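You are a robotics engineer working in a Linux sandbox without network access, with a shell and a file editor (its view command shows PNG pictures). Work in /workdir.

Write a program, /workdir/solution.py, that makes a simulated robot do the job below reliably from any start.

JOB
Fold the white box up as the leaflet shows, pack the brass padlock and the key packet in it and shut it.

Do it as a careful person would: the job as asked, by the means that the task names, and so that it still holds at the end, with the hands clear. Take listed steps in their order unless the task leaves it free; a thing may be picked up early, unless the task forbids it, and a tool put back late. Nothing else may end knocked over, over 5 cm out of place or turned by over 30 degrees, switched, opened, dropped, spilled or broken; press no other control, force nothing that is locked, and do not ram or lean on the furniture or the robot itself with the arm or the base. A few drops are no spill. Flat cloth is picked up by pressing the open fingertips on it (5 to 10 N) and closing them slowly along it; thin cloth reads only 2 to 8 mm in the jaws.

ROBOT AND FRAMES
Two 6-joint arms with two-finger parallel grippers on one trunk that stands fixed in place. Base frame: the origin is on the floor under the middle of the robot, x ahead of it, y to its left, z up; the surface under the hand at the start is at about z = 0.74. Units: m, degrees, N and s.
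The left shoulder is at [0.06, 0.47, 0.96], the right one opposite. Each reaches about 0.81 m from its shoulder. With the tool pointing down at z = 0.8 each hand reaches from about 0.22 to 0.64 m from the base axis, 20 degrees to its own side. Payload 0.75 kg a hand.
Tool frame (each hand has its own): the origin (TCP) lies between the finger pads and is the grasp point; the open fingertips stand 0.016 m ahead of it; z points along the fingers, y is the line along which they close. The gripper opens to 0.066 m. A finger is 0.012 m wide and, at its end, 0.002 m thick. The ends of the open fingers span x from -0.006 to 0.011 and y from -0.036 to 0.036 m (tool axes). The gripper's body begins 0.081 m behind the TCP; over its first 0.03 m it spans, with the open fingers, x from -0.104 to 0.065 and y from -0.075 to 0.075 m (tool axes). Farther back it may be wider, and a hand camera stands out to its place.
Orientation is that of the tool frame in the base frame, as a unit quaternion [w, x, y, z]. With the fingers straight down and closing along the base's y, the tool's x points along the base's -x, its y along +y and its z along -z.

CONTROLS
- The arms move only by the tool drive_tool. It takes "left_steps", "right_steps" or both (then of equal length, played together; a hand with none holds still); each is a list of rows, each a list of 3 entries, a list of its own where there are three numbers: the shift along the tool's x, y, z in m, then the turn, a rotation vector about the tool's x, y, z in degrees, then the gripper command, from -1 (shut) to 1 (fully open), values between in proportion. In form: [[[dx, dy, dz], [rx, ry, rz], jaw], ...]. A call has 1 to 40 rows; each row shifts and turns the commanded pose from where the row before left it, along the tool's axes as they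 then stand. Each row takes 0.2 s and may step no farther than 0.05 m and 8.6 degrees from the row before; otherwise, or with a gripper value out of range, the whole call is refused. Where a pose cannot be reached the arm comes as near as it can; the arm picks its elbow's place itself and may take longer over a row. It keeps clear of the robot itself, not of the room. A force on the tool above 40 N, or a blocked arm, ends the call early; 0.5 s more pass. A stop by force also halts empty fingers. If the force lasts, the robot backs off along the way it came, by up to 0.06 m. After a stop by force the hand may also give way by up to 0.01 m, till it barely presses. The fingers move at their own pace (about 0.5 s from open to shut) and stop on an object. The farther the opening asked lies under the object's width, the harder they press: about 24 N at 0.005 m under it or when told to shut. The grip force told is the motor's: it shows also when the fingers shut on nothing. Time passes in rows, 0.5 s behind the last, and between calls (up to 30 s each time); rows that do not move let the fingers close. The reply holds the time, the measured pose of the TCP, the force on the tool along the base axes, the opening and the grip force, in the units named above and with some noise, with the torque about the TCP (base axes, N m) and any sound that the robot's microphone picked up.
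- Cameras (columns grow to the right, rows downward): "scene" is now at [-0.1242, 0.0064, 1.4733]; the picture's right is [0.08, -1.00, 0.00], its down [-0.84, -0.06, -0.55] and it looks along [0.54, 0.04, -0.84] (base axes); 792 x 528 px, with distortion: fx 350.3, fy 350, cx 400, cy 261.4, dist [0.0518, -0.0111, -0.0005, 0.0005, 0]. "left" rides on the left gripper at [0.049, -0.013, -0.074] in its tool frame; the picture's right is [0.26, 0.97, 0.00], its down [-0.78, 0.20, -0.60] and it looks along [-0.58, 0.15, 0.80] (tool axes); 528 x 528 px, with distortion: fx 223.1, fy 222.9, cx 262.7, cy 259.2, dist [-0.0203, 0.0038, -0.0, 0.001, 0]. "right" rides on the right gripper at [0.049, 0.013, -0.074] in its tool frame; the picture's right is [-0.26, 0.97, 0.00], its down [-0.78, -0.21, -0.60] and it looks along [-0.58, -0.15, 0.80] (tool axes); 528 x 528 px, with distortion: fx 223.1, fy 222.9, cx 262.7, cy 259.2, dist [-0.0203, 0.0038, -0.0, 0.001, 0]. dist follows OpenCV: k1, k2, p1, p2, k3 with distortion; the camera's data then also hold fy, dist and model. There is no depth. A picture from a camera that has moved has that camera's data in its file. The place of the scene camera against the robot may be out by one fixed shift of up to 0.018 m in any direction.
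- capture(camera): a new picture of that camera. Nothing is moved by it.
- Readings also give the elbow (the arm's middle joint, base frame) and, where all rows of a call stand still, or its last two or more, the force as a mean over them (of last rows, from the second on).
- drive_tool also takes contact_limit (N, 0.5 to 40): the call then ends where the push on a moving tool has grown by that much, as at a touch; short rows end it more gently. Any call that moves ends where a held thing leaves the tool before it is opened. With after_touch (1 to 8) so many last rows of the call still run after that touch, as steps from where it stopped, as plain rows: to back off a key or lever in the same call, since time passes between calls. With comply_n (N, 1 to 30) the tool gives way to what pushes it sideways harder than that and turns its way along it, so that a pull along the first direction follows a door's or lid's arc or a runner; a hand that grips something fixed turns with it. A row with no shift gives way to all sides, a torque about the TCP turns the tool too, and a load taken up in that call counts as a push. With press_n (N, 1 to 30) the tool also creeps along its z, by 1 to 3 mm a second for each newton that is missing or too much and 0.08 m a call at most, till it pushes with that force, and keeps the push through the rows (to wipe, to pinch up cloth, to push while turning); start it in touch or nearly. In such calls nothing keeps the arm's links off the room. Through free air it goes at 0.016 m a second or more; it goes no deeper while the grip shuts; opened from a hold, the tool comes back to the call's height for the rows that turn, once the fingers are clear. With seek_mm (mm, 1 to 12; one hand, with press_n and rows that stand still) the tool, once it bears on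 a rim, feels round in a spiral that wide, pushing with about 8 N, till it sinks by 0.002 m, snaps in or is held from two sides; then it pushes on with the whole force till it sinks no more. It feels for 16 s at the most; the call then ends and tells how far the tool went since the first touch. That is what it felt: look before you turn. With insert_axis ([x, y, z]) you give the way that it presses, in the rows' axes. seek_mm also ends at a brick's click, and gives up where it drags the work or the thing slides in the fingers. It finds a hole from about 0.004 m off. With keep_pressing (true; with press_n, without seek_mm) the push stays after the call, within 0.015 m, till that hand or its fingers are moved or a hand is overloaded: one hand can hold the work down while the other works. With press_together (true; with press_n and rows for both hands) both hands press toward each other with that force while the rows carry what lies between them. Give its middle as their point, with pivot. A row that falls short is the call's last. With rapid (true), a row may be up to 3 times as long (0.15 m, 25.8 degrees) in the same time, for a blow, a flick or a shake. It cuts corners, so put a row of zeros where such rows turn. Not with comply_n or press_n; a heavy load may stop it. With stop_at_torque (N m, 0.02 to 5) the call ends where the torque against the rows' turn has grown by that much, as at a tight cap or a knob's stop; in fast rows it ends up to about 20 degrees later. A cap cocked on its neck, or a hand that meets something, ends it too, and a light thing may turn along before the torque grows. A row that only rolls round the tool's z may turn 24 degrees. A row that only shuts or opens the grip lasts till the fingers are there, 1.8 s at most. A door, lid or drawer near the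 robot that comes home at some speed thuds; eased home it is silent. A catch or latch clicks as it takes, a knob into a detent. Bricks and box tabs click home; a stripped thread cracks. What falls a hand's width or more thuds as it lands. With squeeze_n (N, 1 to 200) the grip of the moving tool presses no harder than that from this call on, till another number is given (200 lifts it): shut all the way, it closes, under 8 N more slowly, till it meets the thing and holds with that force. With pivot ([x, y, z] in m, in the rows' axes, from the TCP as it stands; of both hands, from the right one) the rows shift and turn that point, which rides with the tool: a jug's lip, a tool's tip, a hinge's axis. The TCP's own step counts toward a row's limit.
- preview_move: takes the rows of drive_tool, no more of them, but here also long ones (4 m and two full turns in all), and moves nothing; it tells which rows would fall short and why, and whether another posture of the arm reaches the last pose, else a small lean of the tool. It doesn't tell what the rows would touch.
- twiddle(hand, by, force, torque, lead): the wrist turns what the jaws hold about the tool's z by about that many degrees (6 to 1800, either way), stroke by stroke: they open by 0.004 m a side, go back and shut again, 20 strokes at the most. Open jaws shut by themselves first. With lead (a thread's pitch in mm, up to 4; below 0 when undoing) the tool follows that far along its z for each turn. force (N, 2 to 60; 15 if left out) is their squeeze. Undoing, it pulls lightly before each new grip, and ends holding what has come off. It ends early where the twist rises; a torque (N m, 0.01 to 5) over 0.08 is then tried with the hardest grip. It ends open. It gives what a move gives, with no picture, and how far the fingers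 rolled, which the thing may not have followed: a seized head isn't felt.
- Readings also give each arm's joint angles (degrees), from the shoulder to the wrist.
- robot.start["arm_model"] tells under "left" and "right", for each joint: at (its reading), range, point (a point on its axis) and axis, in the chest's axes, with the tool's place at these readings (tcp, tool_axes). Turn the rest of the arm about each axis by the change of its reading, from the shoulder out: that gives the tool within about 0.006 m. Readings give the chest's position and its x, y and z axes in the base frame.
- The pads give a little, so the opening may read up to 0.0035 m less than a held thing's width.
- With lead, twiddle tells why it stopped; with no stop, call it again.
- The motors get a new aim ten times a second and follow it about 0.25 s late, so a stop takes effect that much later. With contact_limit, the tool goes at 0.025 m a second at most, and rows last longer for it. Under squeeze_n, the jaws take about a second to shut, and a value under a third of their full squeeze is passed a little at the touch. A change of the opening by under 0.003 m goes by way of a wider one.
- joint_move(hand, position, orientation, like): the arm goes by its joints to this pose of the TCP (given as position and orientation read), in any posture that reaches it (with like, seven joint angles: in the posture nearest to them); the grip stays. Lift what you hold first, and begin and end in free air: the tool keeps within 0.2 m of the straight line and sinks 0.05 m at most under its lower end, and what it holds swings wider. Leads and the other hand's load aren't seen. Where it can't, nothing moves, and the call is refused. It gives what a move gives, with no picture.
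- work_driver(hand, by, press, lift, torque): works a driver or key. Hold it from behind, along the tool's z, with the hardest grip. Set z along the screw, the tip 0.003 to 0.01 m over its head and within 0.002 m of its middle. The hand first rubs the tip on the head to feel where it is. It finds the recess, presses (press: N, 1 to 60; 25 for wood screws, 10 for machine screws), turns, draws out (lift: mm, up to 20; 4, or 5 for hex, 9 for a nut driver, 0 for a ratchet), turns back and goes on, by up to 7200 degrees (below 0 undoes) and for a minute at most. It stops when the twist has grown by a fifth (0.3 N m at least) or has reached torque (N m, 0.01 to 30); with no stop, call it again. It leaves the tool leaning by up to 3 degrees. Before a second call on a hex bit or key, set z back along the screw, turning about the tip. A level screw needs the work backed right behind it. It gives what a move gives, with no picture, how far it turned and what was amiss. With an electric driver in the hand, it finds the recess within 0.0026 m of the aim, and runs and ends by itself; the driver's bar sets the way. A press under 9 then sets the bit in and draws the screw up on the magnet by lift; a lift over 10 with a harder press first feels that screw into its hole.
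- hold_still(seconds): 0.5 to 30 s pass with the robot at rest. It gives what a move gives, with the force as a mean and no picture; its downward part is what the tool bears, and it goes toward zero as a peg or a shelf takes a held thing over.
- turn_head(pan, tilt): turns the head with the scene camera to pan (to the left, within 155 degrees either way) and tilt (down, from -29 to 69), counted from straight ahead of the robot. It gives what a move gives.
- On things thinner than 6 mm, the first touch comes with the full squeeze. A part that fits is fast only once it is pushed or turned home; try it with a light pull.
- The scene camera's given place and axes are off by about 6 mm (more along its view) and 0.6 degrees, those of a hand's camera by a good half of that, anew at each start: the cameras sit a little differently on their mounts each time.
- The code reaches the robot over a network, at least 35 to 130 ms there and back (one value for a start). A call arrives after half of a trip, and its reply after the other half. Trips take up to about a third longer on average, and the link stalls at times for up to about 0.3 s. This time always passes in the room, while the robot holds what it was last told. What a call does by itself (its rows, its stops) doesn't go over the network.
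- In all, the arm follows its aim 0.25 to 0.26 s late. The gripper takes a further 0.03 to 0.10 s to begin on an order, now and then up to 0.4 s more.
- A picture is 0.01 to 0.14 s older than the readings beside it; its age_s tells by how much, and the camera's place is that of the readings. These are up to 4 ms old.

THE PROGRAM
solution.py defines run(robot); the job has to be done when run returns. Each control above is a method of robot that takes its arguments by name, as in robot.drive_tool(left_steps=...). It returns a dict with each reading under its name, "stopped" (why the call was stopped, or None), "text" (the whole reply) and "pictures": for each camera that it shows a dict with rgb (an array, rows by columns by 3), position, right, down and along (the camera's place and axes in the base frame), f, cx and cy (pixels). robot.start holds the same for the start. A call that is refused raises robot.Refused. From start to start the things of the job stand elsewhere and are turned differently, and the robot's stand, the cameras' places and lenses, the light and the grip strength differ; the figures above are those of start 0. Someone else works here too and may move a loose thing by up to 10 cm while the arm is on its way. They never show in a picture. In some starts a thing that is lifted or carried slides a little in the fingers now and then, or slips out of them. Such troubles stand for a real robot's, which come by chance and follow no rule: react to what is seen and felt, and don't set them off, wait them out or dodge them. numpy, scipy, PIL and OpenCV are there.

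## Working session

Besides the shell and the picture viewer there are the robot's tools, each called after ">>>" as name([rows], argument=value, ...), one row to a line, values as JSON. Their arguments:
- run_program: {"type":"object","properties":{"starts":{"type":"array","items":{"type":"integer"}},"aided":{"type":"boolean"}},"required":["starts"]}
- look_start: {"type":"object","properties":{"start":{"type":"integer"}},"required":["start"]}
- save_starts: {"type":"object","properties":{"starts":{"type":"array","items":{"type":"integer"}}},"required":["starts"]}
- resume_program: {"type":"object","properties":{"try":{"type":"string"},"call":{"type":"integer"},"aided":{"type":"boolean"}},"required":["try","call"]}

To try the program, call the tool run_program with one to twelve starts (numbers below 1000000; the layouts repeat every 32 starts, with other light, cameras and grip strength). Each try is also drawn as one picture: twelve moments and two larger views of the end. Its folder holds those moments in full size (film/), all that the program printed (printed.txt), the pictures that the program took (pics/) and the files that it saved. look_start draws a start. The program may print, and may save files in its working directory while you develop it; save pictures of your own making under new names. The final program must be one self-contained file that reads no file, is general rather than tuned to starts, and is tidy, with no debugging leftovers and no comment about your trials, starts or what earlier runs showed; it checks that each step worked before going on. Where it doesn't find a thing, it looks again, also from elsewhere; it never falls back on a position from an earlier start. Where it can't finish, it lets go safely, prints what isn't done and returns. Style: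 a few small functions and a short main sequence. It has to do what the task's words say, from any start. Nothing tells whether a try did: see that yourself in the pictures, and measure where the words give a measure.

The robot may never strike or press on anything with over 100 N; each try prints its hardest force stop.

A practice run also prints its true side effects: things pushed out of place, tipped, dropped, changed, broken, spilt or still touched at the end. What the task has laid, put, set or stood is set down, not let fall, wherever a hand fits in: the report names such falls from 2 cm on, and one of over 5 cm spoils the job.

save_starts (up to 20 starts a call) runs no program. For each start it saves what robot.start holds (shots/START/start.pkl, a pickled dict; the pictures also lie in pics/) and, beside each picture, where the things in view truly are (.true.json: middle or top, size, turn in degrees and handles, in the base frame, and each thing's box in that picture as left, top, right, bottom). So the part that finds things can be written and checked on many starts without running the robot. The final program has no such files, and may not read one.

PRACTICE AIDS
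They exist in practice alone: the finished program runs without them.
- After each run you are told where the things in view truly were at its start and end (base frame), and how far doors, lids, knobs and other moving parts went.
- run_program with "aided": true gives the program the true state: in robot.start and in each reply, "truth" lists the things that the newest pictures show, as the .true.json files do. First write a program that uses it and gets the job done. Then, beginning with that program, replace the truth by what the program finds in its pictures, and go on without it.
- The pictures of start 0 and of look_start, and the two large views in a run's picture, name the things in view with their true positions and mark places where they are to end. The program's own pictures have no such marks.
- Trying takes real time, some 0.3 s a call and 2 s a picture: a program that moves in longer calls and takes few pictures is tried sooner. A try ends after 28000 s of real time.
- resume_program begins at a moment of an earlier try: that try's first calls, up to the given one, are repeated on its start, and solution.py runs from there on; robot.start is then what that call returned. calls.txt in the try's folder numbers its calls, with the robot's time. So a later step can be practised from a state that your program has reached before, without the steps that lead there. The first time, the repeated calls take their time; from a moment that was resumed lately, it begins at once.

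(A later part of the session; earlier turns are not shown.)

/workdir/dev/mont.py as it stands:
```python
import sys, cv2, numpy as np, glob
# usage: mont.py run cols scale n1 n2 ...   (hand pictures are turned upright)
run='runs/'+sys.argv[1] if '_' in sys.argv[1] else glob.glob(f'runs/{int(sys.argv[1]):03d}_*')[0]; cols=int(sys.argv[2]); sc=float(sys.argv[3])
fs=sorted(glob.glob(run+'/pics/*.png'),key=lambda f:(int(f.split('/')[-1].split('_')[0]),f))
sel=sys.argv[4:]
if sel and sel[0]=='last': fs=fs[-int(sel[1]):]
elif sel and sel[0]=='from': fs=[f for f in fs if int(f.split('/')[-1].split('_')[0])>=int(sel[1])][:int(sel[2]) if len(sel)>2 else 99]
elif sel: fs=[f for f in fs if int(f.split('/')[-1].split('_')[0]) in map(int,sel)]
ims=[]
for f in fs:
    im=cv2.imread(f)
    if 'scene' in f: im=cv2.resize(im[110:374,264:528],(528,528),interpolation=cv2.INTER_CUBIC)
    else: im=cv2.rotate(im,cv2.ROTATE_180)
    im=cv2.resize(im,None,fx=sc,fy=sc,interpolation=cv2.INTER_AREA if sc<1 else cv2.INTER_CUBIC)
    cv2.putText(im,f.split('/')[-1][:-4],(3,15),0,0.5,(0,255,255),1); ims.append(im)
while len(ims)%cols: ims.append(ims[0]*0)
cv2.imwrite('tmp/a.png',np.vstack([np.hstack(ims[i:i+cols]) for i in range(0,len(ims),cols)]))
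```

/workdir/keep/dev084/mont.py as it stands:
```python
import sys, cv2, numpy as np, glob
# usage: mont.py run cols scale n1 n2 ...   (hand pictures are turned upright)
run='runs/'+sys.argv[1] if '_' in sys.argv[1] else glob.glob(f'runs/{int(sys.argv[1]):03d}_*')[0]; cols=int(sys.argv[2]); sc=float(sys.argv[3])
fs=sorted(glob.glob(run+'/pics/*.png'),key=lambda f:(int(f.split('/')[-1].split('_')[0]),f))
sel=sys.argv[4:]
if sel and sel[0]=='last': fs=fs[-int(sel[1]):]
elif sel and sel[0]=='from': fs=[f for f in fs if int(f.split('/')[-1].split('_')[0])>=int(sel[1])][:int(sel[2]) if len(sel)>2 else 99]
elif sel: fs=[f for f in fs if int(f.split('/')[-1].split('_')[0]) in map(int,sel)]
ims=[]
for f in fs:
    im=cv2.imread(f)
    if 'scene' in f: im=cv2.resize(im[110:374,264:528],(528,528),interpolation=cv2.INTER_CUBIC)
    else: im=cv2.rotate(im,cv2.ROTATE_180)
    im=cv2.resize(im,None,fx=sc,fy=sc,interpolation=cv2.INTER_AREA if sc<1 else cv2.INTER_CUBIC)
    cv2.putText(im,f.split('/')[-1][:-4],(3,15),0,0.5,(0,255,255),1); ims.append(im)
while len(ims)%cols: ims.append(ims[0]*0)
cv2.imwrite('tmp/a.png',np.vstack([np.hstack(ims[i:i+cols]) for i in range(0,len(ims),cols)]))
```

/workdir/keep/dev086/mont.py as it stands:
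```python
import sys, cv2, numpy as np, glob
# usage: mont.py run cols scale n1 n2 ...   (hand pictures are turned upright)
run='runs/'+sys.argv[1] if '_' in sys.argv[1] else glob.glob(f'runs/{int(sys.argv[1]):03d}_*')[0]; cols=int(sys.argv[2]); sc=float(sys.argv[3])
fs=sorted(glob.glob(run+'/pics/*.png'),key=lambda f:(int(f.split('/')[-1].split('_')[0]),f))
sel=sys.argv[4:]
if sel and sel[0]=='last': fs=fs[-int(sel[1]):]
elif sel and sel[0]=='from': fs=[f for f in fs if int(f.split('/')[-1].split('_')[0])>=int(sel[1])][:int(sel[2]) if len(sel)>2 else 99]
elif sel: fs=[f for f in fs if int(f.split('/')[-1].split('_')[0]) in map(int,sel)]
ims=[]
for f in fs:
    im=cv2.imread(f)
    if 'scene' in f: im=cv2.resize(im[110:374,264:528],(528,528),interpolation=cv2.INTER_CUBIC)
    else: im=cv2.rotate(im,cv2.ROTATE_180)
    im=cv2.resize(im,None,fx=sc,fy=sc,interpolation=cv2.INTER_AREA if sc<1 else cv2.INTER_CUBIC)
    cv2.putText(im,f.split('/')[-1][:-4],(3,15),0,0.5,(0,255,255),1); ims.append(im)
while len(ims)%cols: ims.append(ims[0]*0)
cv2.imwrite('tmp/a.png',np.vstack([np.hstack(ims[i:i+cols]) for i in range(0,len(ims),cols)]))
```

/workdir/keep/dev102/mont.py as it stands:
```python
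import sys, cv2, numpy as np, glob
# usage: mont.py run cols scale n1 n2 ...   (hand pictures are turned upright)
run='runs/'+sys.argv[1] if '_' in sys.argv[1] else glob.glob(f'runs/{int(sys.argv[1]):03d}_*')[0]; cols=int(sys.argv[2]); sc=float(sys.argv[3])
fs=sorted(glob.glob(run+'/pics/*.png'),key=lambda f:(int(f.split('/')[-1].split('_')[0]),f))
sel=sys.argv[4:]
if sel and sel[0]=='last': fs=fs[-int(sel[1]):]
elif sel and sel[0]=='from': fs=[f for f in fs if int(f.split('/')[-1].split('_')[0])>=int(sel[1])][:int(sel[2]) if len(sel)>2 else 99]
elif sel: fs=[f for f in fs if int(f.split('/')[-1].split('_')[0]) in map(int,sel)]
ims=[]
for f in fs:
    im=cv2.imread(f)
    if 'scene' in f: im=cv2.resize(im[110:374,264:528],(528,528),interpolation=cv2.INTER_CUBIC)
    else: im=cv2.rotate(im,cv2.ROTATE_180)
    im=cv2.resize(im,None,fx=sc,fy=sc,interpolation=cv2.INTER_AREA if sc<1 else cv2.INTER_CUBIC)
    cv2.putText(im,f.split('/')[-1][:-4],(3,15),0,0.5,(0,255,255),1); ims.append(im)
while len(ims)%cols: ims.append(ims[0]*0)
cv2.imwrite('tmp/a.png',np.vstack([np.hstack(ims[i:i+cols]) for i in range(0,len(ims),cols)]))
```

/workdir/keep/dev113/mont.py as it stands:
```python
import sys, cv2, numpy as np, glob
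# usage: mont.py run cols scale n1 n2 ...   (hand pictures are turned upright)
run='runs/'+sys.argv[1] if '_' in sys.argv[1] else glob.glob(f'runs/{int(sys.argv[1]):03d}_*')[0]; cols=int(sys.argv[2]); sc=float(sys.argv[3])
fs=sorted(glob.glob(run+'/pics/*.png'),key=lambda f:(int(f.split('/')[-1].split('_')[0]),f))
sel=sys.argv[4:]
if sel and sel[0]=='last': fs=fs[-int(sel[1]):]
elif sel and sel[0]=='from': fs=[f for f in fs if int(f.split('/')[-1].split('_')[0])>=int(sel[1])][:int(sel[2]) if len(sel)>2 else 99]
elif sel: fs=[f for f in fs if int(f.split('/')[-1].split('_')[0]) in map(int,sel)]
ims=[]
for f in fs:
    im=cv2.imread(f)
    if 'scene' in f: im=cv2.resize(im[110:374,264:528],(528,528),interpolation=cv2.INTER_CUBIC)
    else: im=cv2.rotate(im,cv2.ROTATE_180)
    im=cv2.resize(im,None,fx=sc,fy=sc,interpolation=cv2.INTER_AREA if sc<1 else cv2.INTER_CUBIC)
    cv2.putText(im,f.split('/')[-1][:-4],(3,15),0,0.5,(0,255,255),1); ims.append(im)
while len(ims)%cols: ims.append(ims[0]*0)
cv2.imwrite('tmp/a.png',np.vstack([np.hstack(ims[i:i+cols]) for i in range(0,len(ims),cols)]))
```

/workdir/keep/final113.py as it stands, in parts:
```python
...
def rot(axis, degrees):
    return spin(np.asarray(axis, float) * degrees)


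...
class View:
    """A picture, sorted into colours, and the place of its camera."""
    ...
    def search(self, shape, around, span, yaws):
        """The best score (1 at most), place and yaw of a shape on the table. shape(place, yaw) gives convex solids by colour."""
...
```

View /workdir/runs/116_start168/film.png

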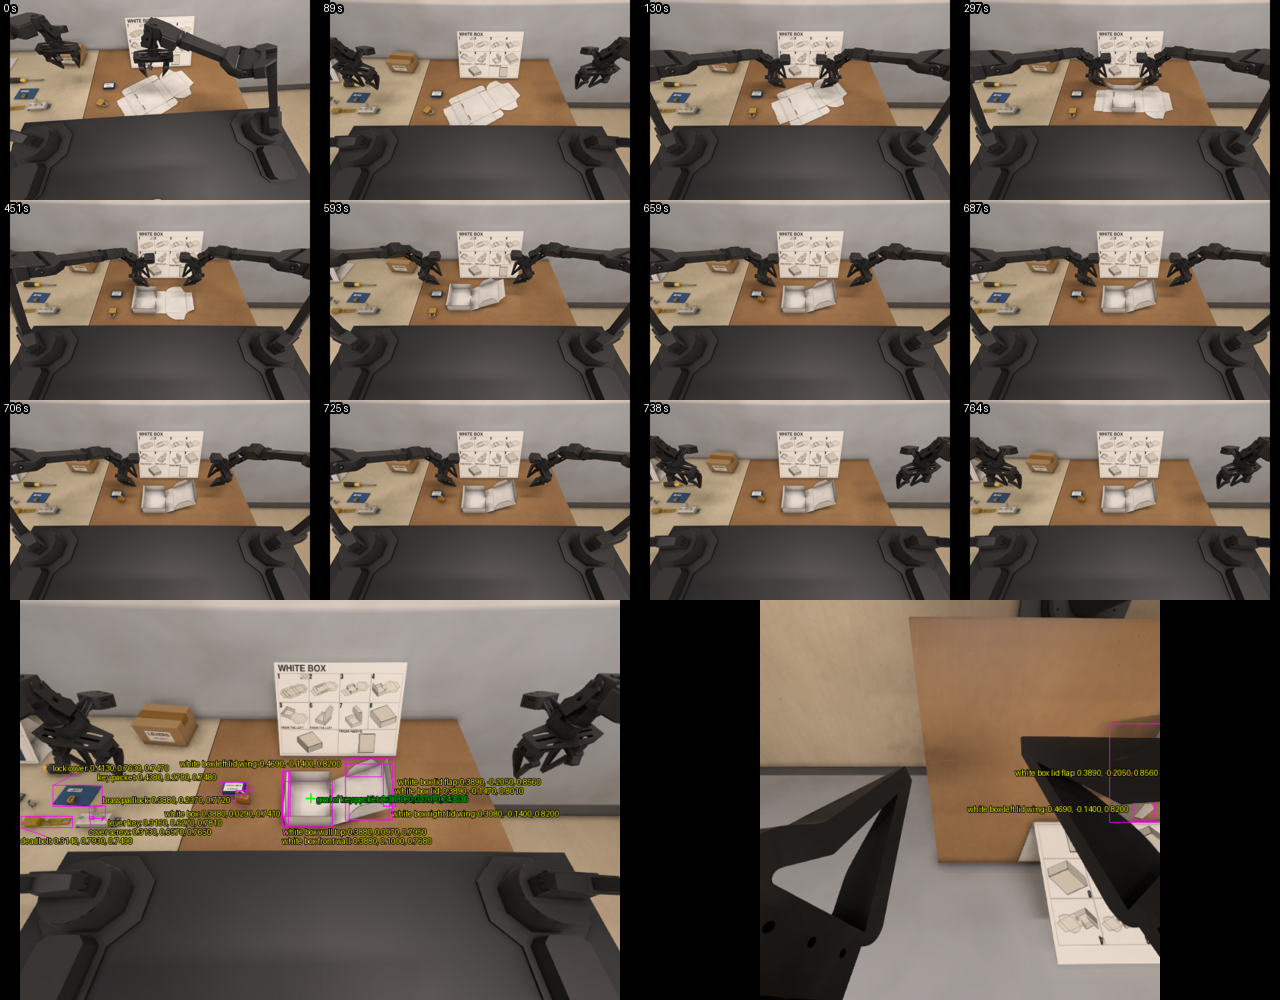

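```bash
cd /workdir && sed -n 325,384p runs/116_start168/calls.txt | awk '{printf "%s:%s:%s ", $1,$2,substr($4,1,3)}'; echo; ls runs/116_start168/pics | grep -v json | awk -F_ '$1>=355 && $1<=405' | tr '\n' ' '; python3 dev/mont.py 116_start168 4 0.75 $(ls runs/116_start168/pics | grep -v json | grep left | awk -F_ '$1>=362 && $1<=420 {print $1}' | head -8); sed -n 455,561p solution.py; sed -n 300,327p solution.py; sed -n 705,738p solution.py
```

```text
325:623.7:dri 326:623.8:cap 327:623.9:cap 328:624.0:cap 329:627.9:dri 330:628.0:cap 331:630.1:dri 332:630.9:dri 333:631.0:cap 334:632.5:dri 335:633.2:dri 336:634.2:dri 337:635.8:dri 338:639.2:dri 339:640.2:dri 340:642.3:dri 341:643.4:hol 342:644.2:joi 343:645.3:hol 344:646.1:joi 345:649.1:dri 346:649.2:cap 347:649.4:cap 348:649.5:cap 349:652.5:dri 350:652.5:cap 351:654.8:dri 352:655.6:dri 353:655.7:cap 354:658.6:dri 355:658.6:cap 356:658.8:cap 357:658.9:cap 358:661.9:dri 359:662.0:cap 360:664.3:dri 361:665.1:dri 362:665.1:cap 363:668.0:dri 364:668.1:cap 365:668.3:cap 366:668.4:cap 367:671.4:dri 368:671.5:cap 369:673.7:dri 370:674.5:dri 371:674.6:cap 372:677.5:dri 373:677.6:cap 374:677.7:cap 375:677.9:cap 376:680.9:dri 377:680.9:cap 378:683.2:dri 379:684.0:dri 380:684.1:cap 381:687.0:dri 382:687.0:cap 383:687.2:cap 384:687.3:cap 
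360_scene.png 361_left.png 362_right.png 364_scene.png 367_left.png 380_scene.png 381_left.png 382_right.png 384_scene.png 387_left.png 389_scene.png 390_left.png 391_right.png 393_scene.png 396_left.png 398_scene.png 399_left.png 400_right.png 402_scene.png 405_left.png WEIGHT = {'white': 3, 'brass': 7, 'label': 5, 'blue': 5}     # how much each colour counts in finding a thing
FOUND = 0.45     # the least score of a thing that lies free on the table
CELL = 2 * MM


def grid(low, high, z=TABLE + CARD, cell=CELL):
    x, y = np.meshgrid(np.arange(low[0], high[0], cell), np.arange(low[1], high[1], cell), indexing='ij')
    return np.stack([x, y, np.full_like(x, z)], -1)


def sample(image, pixels, outside=0.0):
    return map_coordinates(image, [pixels[..., 1], pixels[..., 0]], order=1, cval=outside)


def table_colour(seen):
    """The table's colour among these samples of what lies there. Whatever the camera's cast, it is the reddest that covers much."""
    seen = seen[seen.max(1) > 0.3 * seen.max()]
    redness = np.log(seen[:, 0] / seen[:, 2])
    wood = redness == np.sort(redness)[int(0.92 * len(redness))]
    for _ in range(2):
        wood = np.abs(redness - np.median(redness[wood])) < 0.15
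    return np.median(seen[wood], 0)


class View:
    """A picture, sorted into colours, and the place of its camera."""

    def __init__(self, picture):
        self.lens, self.place = picture, np.array(picture['position'])
        self.axes = np.column_stack([picture[k] for k in ('right', 'down', 'along')])
        rgb = gaussian_filter(np.float32(picture['rgb']) + 3, (0.7, 0.7, 0))
        pixels = self.project(grid((0.25, -0.45), (0.65, 0.4), cell=0.005)).reshape(-1, 2)
        rgb *= WOOD / table_colour(np.stack([sample(rgb[..., i], pixels, 1) for i in range(3)], -1))
        red, yellow = np.moveaxis(-np.diff(np.log(rgb)), 2, 0)
        light = rgb.max(2)
        blue = (red + yellow < -0.3) & (rgb[..., 2] > 0.2)
        robot = cv2.morphologyEx(np.uint8((light < 0.36) & ~blue & (red + yellow < 0.4)), cv2.MORPH_OPEN, np.ones((4, 4)))
        self.shade, self.hidden = rgb[..., 2].copy(), np.float32(cv2.dilate(robot, np.ones((9, 9))))
        self.colours = {'white': (np.abs(red + yellow) < 0.28) & (light > 0.4), 'brass': (yellow > 0.5) & (light > 0.3),
                        'label': np.clip((rgb[..., 2] - 0.45) / 0.25, 0, 1) * (np.abs(red + yellow) < 0.35),
                        'blue': np.clip((0.7 - rgb[..., 0]) / 0.25, 0, 1) * np.clip((0.3 - red - yellow) / 0.35, 0, 1),
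                        'wood': (np.abs(red - 0.245) < 0.08) & (np.abs(yellow - 0.34) < 0.12) & (light > 0.4)}

    def moved(self, place, axes):
        other = copy.copy(self)
        other.place, other.axes = place, axes
        return other

    def nudged(self, by):
        """The view from a camera that is shifted (mm) and turned (degrees)."""
        return self.moved(self.place + by[:3] * MM, spin(by[3:]) @ self.axes)

    def project(self, points):
        v, lens = (points - self.place) @ self.axes, self.lens
        x, y = (np.clip(v[..., i] / np.maximum(v[..., 2], 0.001), -1.8, 1.8) for i in (0, 1))
        k1, k2, p1, p2, k3 = lens['dist']
        r = x * x + y * y
        bulge = 1 + k1 * r + k2 * r ** 2 + k3 * r ** 3
        return np.stack([lens['f'] * (x * bulge + 2 * p1 * x * y + p2 * (r + 2 * x * x)) + lens['cx'],
                         lens['fy'] * (y * bulge + 2 * p2 * x * y + p1 * (r + 2 * y * y)) + lens['cy']], -1)

    def colour(self, name, points, unknown=0.0):
        pixels = self.project(points)
        return np.float32(np.where(sample(self.hidden, pixels, 1) > 0, unknown, sample(np.float32(self.colours[name]), pixels)))

    def search(self, shape, around, span, yaws):
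        """The best score (1 at most), place and yaw of a shape on the table. shape(place, yaw) gives convex solids by colour."""
        around = np.array([around[0], around[1], TABLE])
        half = max(np.linalg.norm(solid - around, axis=1).max() for solids in shape(around, 0).values() for solid in solids)
        cells, level, rim, unknown = (int((half + 0.06) / CELL), CARD, 21, 0.5) if half > 0.1 else (int((1.5 * half + 0.012) / CELL), 17 * MM, 9, 0)
        points = grid(around[:2] - span - cells * CELL, around[:2] + span + cells * CELL, TABLE + level)
        maps = {name: self.colour(name, points, unknown) * WEIGHT[name] for name in shape(around, 0)}
        best = -1, around, 0
        for yaw in yaws:
            score, covered = 0, 0
            for name, solids in shape(around, yaw).items():
                mask = np.zeros((2 * cells + 1,) * 2, np.uint8)
                for solid in solids:
                    feet = self.place + (solid - self.place) * (self.place[2] - TABLE - level) / np.maximum(self.place[2] - solid[:, 2:], 0.01)
                    cv2.fillConvexPoly(mask, cv2.convexHull(np.int32(((feet - around)[:, 1::-1] / CELL + cells) * 16)), 1, shift=4)
                mask, covered = mask & ~np.uint8(covered), mask | covered
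                ring = cv2.dilate(mask, np.ones((rim, rim))) - mask
                score += cv2.matchTemplate(maps[name], np.float32(mask / max(1, mask.sum()) - ring / max(1, ring.sum())), cv2.TM_CCORR)
            i, j = np.unravel_index(score.argmax(), score.shape)
            best = max(best, (score[i, j] / sum(map(WEIGHT.get, maps)), points[i + cells, j + cells] - Z * level, yaw), key=lambda found: found[0])
        return best

    def steps(self, box, reach):
        """For the box's edges in view: which they are, their pixels, the way out across them, and how the light drops along it."""
        faces, chosen = box.edges(self.place)
        points, outs, alongs = (part[chosen] for part in box.outlines(faces))
        pixels = self.project(points)
        across = (self.project(points + alongs * 0.1 * MM) - pixels)[:, ::-1] * (1, -1)
        across *= np.sign(((self.project(points + outs * 0.1 * MM) - pixels) * across).sum(1))[:, None] / (np.linalg.norm(across, axis=1)[:, None] + 1e-9)
        clear = sample(self.hidden, pixels, 1) + sample(self.hidden, pixels + 4 * across, 1) + sample(self.hidden, pixels - 4 * across, 1) == 0
        pixels, across = pixels[clear], across[clear]
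        line = pixels[:, None] + np.arange(-reach, reach + 0.1, 0.25)[:, None] * across[:, None]
        inside, outside = (sample(self.shade, line + by * across[:, None]) for by in (-0.7, 0.7))
        drop = (inside - outside) / (inside.max(1, keepdims=True) + 0.1)
        return faces, np.flatnonzero(chosen)[clear], line, across, drop * (sample(self.hidden, line, 1) == 0)

    def support(self, box):
        """For each of the box's edge points in view, how well the picture bears it out, from 0 to 1."""
        _, which, _, _, drop = self.steps(box, 1)
        return which, np.clip(drop.max(1, initial=0) / 0.14, 0, 1)


def drive(plans, **options):
    """Play the rows of one or both arms."""
    n = max(map(len, plans.values()))
    plans = {arm: rows + [[[0, 0, 0], [0, 0, 0], rows[-1][2]]] * (n - len(rows)) for arm, rows in plans.items()}
    first = next(iter(plans))
    for i in range(0, n, 40):
        steps = {arm.name + '_steps': rows[i:i + 40] for arm, rows in plans.items()}
        rapid = any(np.linalg.norm(r[0]) > 0.049 or np.linalg.norm(r[1]) > 8.5 for rows in steps.values() for r in rows)
        try:
            reply = first.robot.drive_tool(**steps, **options, **({'rapid': True} if rapid else {}))
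        except first.robot.Refused as why:
            reply = {**first.robot.hold_still(seconds=0.5), 'stopped': why}
        for arm in plans:
            arm.read(reply)
        if reply['stopped'] or 'out of reach' in reply['text']:
            for arm in (first, first.other):
                arm.unreached += [arm.q] * (f'{arm.name} hand out of reach' in reply['text'])
                arm.read(reply)
                arm.take_measured()
            why = str(reply['stopped'] or 'out of reach')
            raise (Slipped if 'left the tool' in why else Trouble)('the arms were stopped: ' + why)


# ---------------------------------------------------------------- the box

CARD = 3 * MM


def travel(*moves, clear=0.1):
    """Take each (arm, pose) there through free air. A hand that has to turn does so on its own side."""
    plans = {}
    for arm, goal in moves:
        arm.load = np.zeros(3)
        here, there = (pose.shifted(Z * max(0, TABLE + clear - pose.tip[2]), push=(0, 0, 0)) for pose in (arm.pose, goal))
        turns = np.linalg.norm(turn_between(here.R, there.R)) > 30
        away, back = (turning_place(arm, pose) if turns else pose for pose in (here, there))
        plans[arm] = arm.line([here, away], step=0.035) + arm.swing(back) + arm.line([there], step=0.035)
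    drive(plans)
    for arm, _ in moves:
        if arm.adrift or np.linalg.norm(arm.measured().tip - arm.pose.tip) > 0.006:
            arm.home(arm.pose)
    if any(np.linalg.norm(arm.pose.tip - goal.tip) > 0.001 for arm, goal in moves):
        drive({arm: arm.line([goal], step=0.025) for arm, goal in moves})


def regain(arms):
    """After a stop: set down what is held, take the hands out of the work, the one that pins it last, and fix where they are told to be."""
    for arm in arms:
        if arm.grip > 10 and arm.opening > 0.025:
            with contextlib.suppress(Trouble):
                drive({arm: arm.plain([Z * (TABLE + 0.005 - arm.measured().tip[2]) / 10] * 10, 0)}, contact_limit=15)
    for arm in sorted(arms, key=lambda arm: -arm.opening):
        for _ in range(3):
            with contextlib.suppress(Trouble):
                drive({arm: arm.back_off()}, squeeze_n=200)
                break
    for arm in arms:
        with contextlib.suppress(Trouble):
            arm.read(arm.robot.hold_still(seconds=0.5))
            arm.home(arm.measured().but(push=(0, 0, 0), bite=0))
```

View /workdir/tmp/a.png

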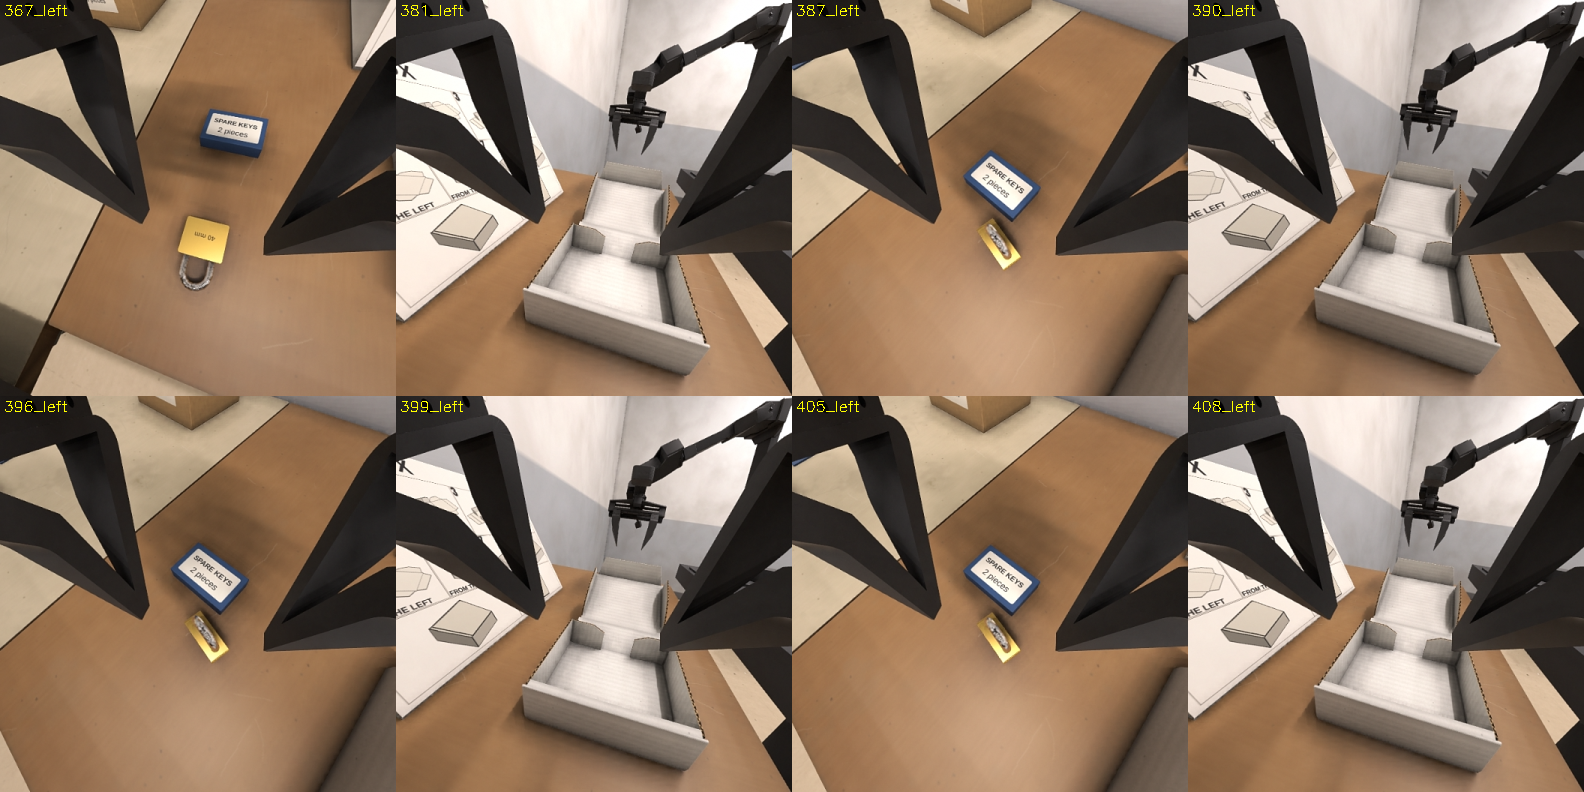

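```bash
cd /workdir; cat > tmp/st.py <<'E'
import sys, json, cv2, numpy as np, functools, time
sys.path.insert(0,'/workdir/keep')
from final113 import *
def load(run,n):
    d=json.load(open(f'runs/{run}/pics/{n}.json')); d['rgb']=cv2.imread(f'runs/{run}/pics/{n}.png')[...,::-1]; return d
def standing(thing, turn):
    def shape(place, yaw):
        solids = {name: solid @ (rot(Z, yaw) @ rot(Y, 90) @ rot(Z, turn)).T for name, (solid,) in thing(np.zeros(3), 0).items()}
        return {name: [place + solid - Z * np.vstack(list(solids.values()))[:, 2].min()] for name, solid in solids.items()}
    return shape
if __name__=='__main__':
  print(load('116_start168','387_left').keys())
  for n,at,span in (('387_left',(.388,.237),.035),('396_left',(.388,.237),.035),('381_left',(.388,.237),.035),('384_scene',(.388,.237),.035),('367_left',(.31,.3),.035),('364_scene',(.31,.3),.035)):
    v=View(load('116_start168',n))
    for nm,sh in (('lying',padlock),('side',standing(padlock,0)),('end',standing(padlock,90))):
        t=time.time(); s,p,y=v.search(sh,at,span,range(0,360,10)); print(n,nm,round(s,2),p.round(3),y,round(time.time()-t,2))
E
python3 tmp/st.py; cat mk.sh; cat dev/x1.py | head -30; cat dev/build.py | head -40; grep -n "dbg" dev/job.py | head -20
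```

```text
dict_keys(['position', 'right', 'down', 'along', 'f', 'cx', 'cy', 'fy', 'dist', 'model', 'age_s', 'rgb'])
387_left lying 0.2 [0.397 0.238 0.74 ] 290 0.06
387_left side 0.3 [0.403 0.254 0.74 ] 270 0.07
387_left end 0.42 [0.401 0.224 0.74 ] 170 0.07
396_left lying 0.2 [0.397 0.236 0.74 ] 300 0.06
396_left side 0.29 [0.403 0.254 0.74 ] 270 0.06
396_left end 0.38 [0.385 0.222 0.74 ] 10 0.07
381_left lying 0.0 [0.353 0.202 0.74 ] 0 0.05
381_left side 0.0 [0.371 0.25  0.74 ] 90 0.07
381_left end 0.0 [0.353 0.224 0.74 ] 340 0.07
384_scene lying 0.6 [0.385 0.256 0.74 ] 300 0.05
384_scene side 0.53 [0.383 0.25  0.74 ] 170 0.07
384_scene end 0.73 [0.371 0.258 0.74 ] 340 0.07
367_left lying 0.77 [0.309 0.273 0.74 ] 90 0.05
367_left side 0.55 [0.309 0.265 0.74 ] 110 0.07
367_left end 0.49 [0.299 0.267 0.74 ] 20 0.07
364_scene lying 0.73 [0.303 0.295 0.74 ] 90 0.05
364_scene side 0.56 [0.303 0.291 0.74 ] 190 0.07
364_scene end 0.56 [0.291 0.289 0.74 ] 20 0.07
#!/bin/sh
cd /workdir; cat dev/core.py dev/box.py dev/eyes.py dev/ops.py dev/bench.py dev/job.py dev/calib.py dev/dbg.py "$@" > solution.py
def main(robot):
    bench = restore(robot)
    bench.look(loose=['front', 'top', 'inner'])
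    fold_front(bench, -0.025)
import re,sys
src=''.join(open(f'/workdir/dev/{n}.py').read() for n in 'head core box eyes ops bench job final'.split())
src=re.sub(r'\n\ndef job\(bench\):.*?(?=\n\ndef run)','',src,flags=re.S)
out,depth=[],None
for l in src.split('\n'):
    ind=len(l)-len(l.lstrip())
    if depth is not None and (not l.strip() or ind<=depth): depth=None
    if l.endswith('#dbg'): continue
    if l.endswith('#dbgif'): depth=ind; continue
    out.append(l[4:] if depth is not None else l)
open(sys.argv[1] if len(sys.argv)>1 else '/workdir/solution.py','w').write('\n'.join(out))
13:    found(thing, score, place, yaw)  #dbg
62:        log(move.__name__, name)  #dbg
79:        if bench.box.bends['side', side] > 80: continue  #dbg
85:        if bench.box.bends['ear', side, end] > 80: continue  #dbg
87:    if bench.box.bends['front'] < 80:  #dbgif
98:        log('front')  #dbg
114:    if bench.box.bends['flap'] < 14:  #dbgif
116:    if bench.box.bends['back'] < 25:  #dbgif
119:        if bench.box.bends['wing', side] > 80: continue  #dbg
121:    if bench.box.bends['flap'] < 50:  #dbgif
142:        log('shut')  #dbg
159:    if bench.box.bends['lid'] < 30:  #dbgif
```

```bash
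cd /workdir && python3 - <<'E'
for d in ('116_start168','114_start157','115_start167','116_start172','116_start173','116_start174','116_start175'):
    L=[l.split() for l in open('runs/'+d+'/calls.txt') if l[0].isdigit()]
    t=[0]+[float(l[1]) for l in L]
    dur=[round(t[i+1]-t[i],1) for i in range(len(L))]
    nm=''.join(l[3][0] for l in L)
    import re
    for m in re.finditer(r'[djh]{11,}',nm):
        if 300<t[m.start()]<470: print(d,m.start()+1,t[m.start()],[f'{nm[i]}{dur[i]}' for i in range(m.start(),m.end())].__str__().replace("'",""))
E
sed -n 120,150p solution.py; sed -n 178,298p solution.py
```

```text
116_start168 199 351.6 [d3.7, d1.5, d1.6, d1.7, d0.9, d4.4, d4.4, d1.2, h1.1, d2.0, d2.1, d1.4, d5.9, d5.3, d4.6, d1.0, d1.4, d4.2, d3.4, d1.4, d1.2, d4.2]
116_start168 232 423.2 [d3.7, d1.6, d1.6, d1.8, d0.8, d5.4, d3.8, d1.2, h1.6, d2.0, d3.8]
114_start157 202 364.1 [d3.8, d1.4, d1.6, d1.7, d0.9, d4.4, d4.4, d1.2, h1.1, d2.0, d3.8, d1.4, d5.8, d4.8, d4.3, d1.2, d1.4, d4.2, d3.4, d5.8, d3.4, d1.6, d1.3, d3.6]
114_start157 237 447.3 [d3.6, d1.4, d1.6, d1.8, d0.7, d5.5, d3.7, d1.4, h1.5, d2.1, d3.8]
115_start167 204 354.9 [d3.7, d1.4, d1.5, d1.9, d0.7, d4.4, d4.4, d4.4, d1.1, h1.1, d1.9, d3.8, d1.4, d5.7, d4.8, d4.6, d0.9, d1.4, d3.4, d0.8, d3.0, d2.7, h1.1, j0.8, h1.0, j0.8, d4.0]
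115_start167 243 435.1 [d3.5, d1.4, d1.6, d1.8, d0.7, d5.4, d3.8, d1.1, h1.6, d1.9, d3.8]
116_start172 202 362.1 [d3.7, d1.4, d1.6, d1.8, d0.8, d4.5, d4.5, d1.2, h1.1, d2.0, d2.2, d1.4, d5.9, d3.6, d1.4, d3.0, d3.0, d4.6, j0.8, d0.9, d1.4, d4.2, d3.4, d1.4, d1.2, d4.2, j0.9, d0.8]
116_start172 241 441.8 [d3.8, d1.5, d1.6, d1.9, d0.8, d5.4, d3.8, d1.3, h1.6, d2.0, d3.8]
116_start173 207 372.8 [d3.7, d1.4, d1.5, d1.8, d0.8, d4.4, d4.5, d1.1, h1.1, d2.0, d2.1, d1.4, d5.8, d4.8, d3.0, d4.6, d1.1, d1.5, d4.2, d3.4, d1.3, d1.2, d4.2]
116_start173 241 446.1 [d3.5, d1.4, d1.6, d1.8, d0.7, d5.4, d3.8, d1.2, h1.5, d2.0, d3.8]
116_start174 210 363.4 [d3.9, d1.4, d1.5, d1.8, d0.8, d4.3, d4.4, d1.2, h1.0, d2.0, d2.2, d1.3, d5.8, d4.8, d3.0, d4.6, d0.9, d1.4, d4.2, d3.3, d1.5, d1.2, d4.1]
116_start174 244 436.5 [d3.6, d1.3, d1.6, d1.7, d0.8, d5.4, d3.7, d1.3, h1.6, d1.9, d3.8]
116_start175 212 360.8 [d3.7, d1.4, d1.5, d1.8, d0.7, d4.4, d4.4, d1.2, h1.0, d2.0, d3.9, d1.4, d5.8, d4.8, d4.6, d0.9, d1.4, d4.2, d3.3, d1.4, d1.3, d4.1]
116_start175 245 432.4 [d3.5, d1.5, d1.6, d1.7, d0.8, d5.4, d3.7, d1.3, h1.5, d2.0, d3.8]

class Pose:
    """Where a fingertip is, how the tool stands, the jaw's gap, how much farther it is told to shut, and the push."""

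    def __init__(self, tip, R, gap=0.0, finger=0, bite=0.0, push=(0, 0, 0)):
        self.tip, self.R, self.gap, self.finger = np.array(tip, float), R, gap, finger
        self.bite, self.push = bite, np.array(push, float)

    def but(self, **changes):
        return Pose(**{**vars(self), **changes})

    def shifted(self, by, **changes):
        return self.but(tip=self.tip + by, **changes)

    def tcp(self):
        return self.tip - self.R @ fingertip(self.R, self.gap, self.finger)

    def about(self, finger):
        """The same pose, told by another finger."""
        return self.but(tip=self.tcp() + self.R @ fingertip(self.R, self.gap, finger), finger=finger)

    def toward(self, other, t):
        mix = {k: getattr(self, k) * (1 - t) + getattr(other, k) * t for k in ('tip', 'gap', 'bite', 'push')}
        return self.but(R=self.R @ spin(turn_between(self.R, other.R) * t), **mix)


# Balls (x, y, z, radius in tool axes) that cover the hand's body and, the last two, the roots of its fingers.
BALLS = np.array([[0, 55, -98, 22], [0, -55, -98, 22], [0, 0, -105, 36], [-78, 0, -98, 28], [44, 0, -88, 25],
                  [0, 0, -150, 40], [0, 0, -200, 40], [0, 0, -45, 26], [0, 0, -45, 26]]) * MM
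SPREAD = np.outer([0] * 7 + [0.5, -0.5], Y)

        if points is not None:
            parts.append(1 - (cdist(body[:, :3], points) - body[:, 3:]).min() / 0.04)
    if others:
        parts.append(1 - (apart(hand, balls(*others)) - 0.01) / 0.05)
    return max(parts)


class Arm:
    def __init__(self, robot, name):
        self.robot, self.name, self.outward = robot, name, Y * np.sign(SHOULDER[name][1])
        self.errors = np.zeros(15)      # joint offsets, tool turn, tool shift and base shift that the readings lack
        self.clicks, self.leaflet, self.unreached = 0, None, []
        self.read(robot.start)
        (p, R), picture = self.read_pose, robot.start['pictures'][name]
        self.mount = R.T @ (picture['position'] - p), R.T @ np.column_stack([picture[k] for k in ('right', 'down', 'along')])
        self.pose = Pose(Z, np.eye(3), min(self.opening, OPEN))
        self.take_measured()

    def true(self, q, errors=None):
        e = self.errors if errors is None else errors
        p, R = fk(self.name, q + e[:6])
        R = R @ spin(e[6:9])
        return p + (R @ e[9:12] + e[12:]) * MM, R

    def camera(self, q, errors=None):
        p, R = self.true(q, errors)
        return p + R @ self.mount[0], R @ self.mount[1]

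    def joints(self, pose):
        e = self.errors
        q = ik(self.name, pose.tcp() - (pose.R @ e[9:12] + e[12:]) * MM, pose.R @ spin(e[6:9]).T)
        if q is None:
            raise Trouble(f'a pose is out of the {self.name} arm\'s reach')
        return q - e[:6]

    def read(self, reply):
        name = self.name
        self.read_pose = np.array(reply[name + '_position']), Rotation.from_quat(np.roll(reply[name + '_orientation'], -1)).as_matrix()
        q = np.delete(reply[name + '_joint angles'], 2) * JOINT_SIGN[name]
        finer = ik(name, *self.read_pose)
        self.read_q = finer if finer is not None and np.abs(finer - q).max() < 1 else q
        self.opening, self.grip = reply[name + '_opening'], reply[name + '_finger_force']
        self.force = np.array(reply[name + '_contact_force'])
        self.clicks += reply.get('text', '').count('click')

    def measured(self):
        p, R = self.true(self.read_q)
        return self.pose.but(tip=p + R @ fingertip(R, self.opening, self.pose.finger), R=R, gap=self.opening)

    def take_measured(self):
        """Go on from where the arm has stopped."""
        self.aim, self.q, self.sense, self.load, self.adrift = self.read_pose, self.read_q, np.zeros(6), np.zeros(3), True
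        self.pose = self.measured().but(push=(0, 0, 0), gap=self.pose.gap)

    def row(self, q, pose):
        """A row that brings the joints to q, allowing for their sag, their friction and the push."""
        self.sense = np.clip(self.sense + 8 * (q - self.q), -1, 1)
        axes, points, p, R = links(self.name, q)
        tip = p + R @ fingertip(R, pose.gap, pose.finger)
        lever = np.linalg.norm(((points[3] + tip) / 2 - points[0])[:2]) - 0.345
        sag = np.array([0, -0.87 - 2.9 * lever, -0.3, 0, 0, 0])
        play = np.array([0.1, 0.67 + lever, 0.35, 0.2, 0.35, 0.3])
        aim = fk(self.name, q + sag + play * self.sense + np.cross(axes, tip - points) @ (pose.push + self.load) / GAIN)
        row = [(self.aim[1].T @ (aim[0] - self.aim[0])).tolist(), turn_between(self.aim[1], aim[1]).tolist(), jaw_command(pose.gap - pose.bite)]
        self.aim, self.q, self.pose = aim, q, pose
        return row

    def line(self, poses, step=0.02, turn=5):
        """Rows that take the fingertip straight from pose to pose."""
        rows = []
        for goal in poses:
            start = self.pose.about(goal.finger)
            n = max(np.linalg.norm(goal.tip - start.tip) / step, np.linalg.norm(turn_between(start.R, goal.R)) / turn,
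                    np.linalg.norm(goal.push - start.push) / 6, abs(goal.gap - start.gap) * abs(goal.finger) / 0.012, 1)
            n = int(np.ceil(n - 0.01))
            for pose in (start.toward(goal, (i + 1) / n) for i in range(n)):
                rows.append(self.row(self.joints(pose), pose))
        return rows

    def swing(self, goal):
        """Rows that go by the joints, through free air."""
        q0, q1 = self.q, self.joints(goal)
        for n in itertools.count(1):
            way = [q0 + (q1 - q0) * i / n for i in range(n + 1)]
            tools = [fk(self.name, q) for q in way]
            if all(np.linalg.norm(a[0] - b[0]) < 0.09 and np.linalg.norm(turn_between(a[1], b[1])) < 16
                   for a, b in zip(tools, tools[1:])):
                return [self.row(q, goal) for q in way[1:]]

    def home(self, goal):
        """A joint move, which also fixes where the commanded pose is."""
        q = self.joints(goal)
        p, R = fk(self.name, q)
        try:
            self.read(self.robot.joint_move(hand=self.name, position=p.tolist(), orientation=np.roll(Rotation.from_matrix(R).as_quat(), 1).tolist(),
                                            like=np.insert(q * JOINT_SIGN[self.name], 2, 0).tolist()))
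        except self.robot.Refused as why:
            raise Trouble(f'a joint move was refused: {why}')
        self.take_measured()
        self.aim, self.adrift = (p, R), False

    def stiffen(self, share=0.7, most=14):
        """Push harder by a share of the force that keeps the fingertip from its place."""
        axes, points, p, R = links(self.name, self.q)
        levers = np.cross(axes, self.pose.tip - points)
        self.load = self.load + share * np.linalg.solve(levers.T @ (levers / np.degrees(GAIN)[:, None]), self.pose.tip - self.measured().tip)
        self.load *= most / max(most, np.linalg.norm(self.load))

    def plain(self, steps, gap):
        """Rows of plain shifts, which need no knowledge of where the commanded pose is."""
        return [[(self.aim[1].T @ step).tolist(), [0, 0, 0], jaw_command(gap)] for step in steps]

    def back_off(self):
        """Rows that let go and take the hand up and away, from wherever it has stopped."""
        p = self.read_pose[0]
        steps = [Z * 0.02] * int(np.clip((TABLE + 0.17 - p[2]) / 0.02, 0, 8)) + [self.outward * 0.025] * (3 if p @ self.outward < 0.15 else 0)
        return self.plain([Z * 0, Z * 0] + steps, max(self.pose.gap, self.opening + 0.02 * (self.grip > 2)))

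    def go(self, *poses, step=0.02, turn=5, **options):
        return drive({self: self.line(poses, step, turn)}, **options)
```

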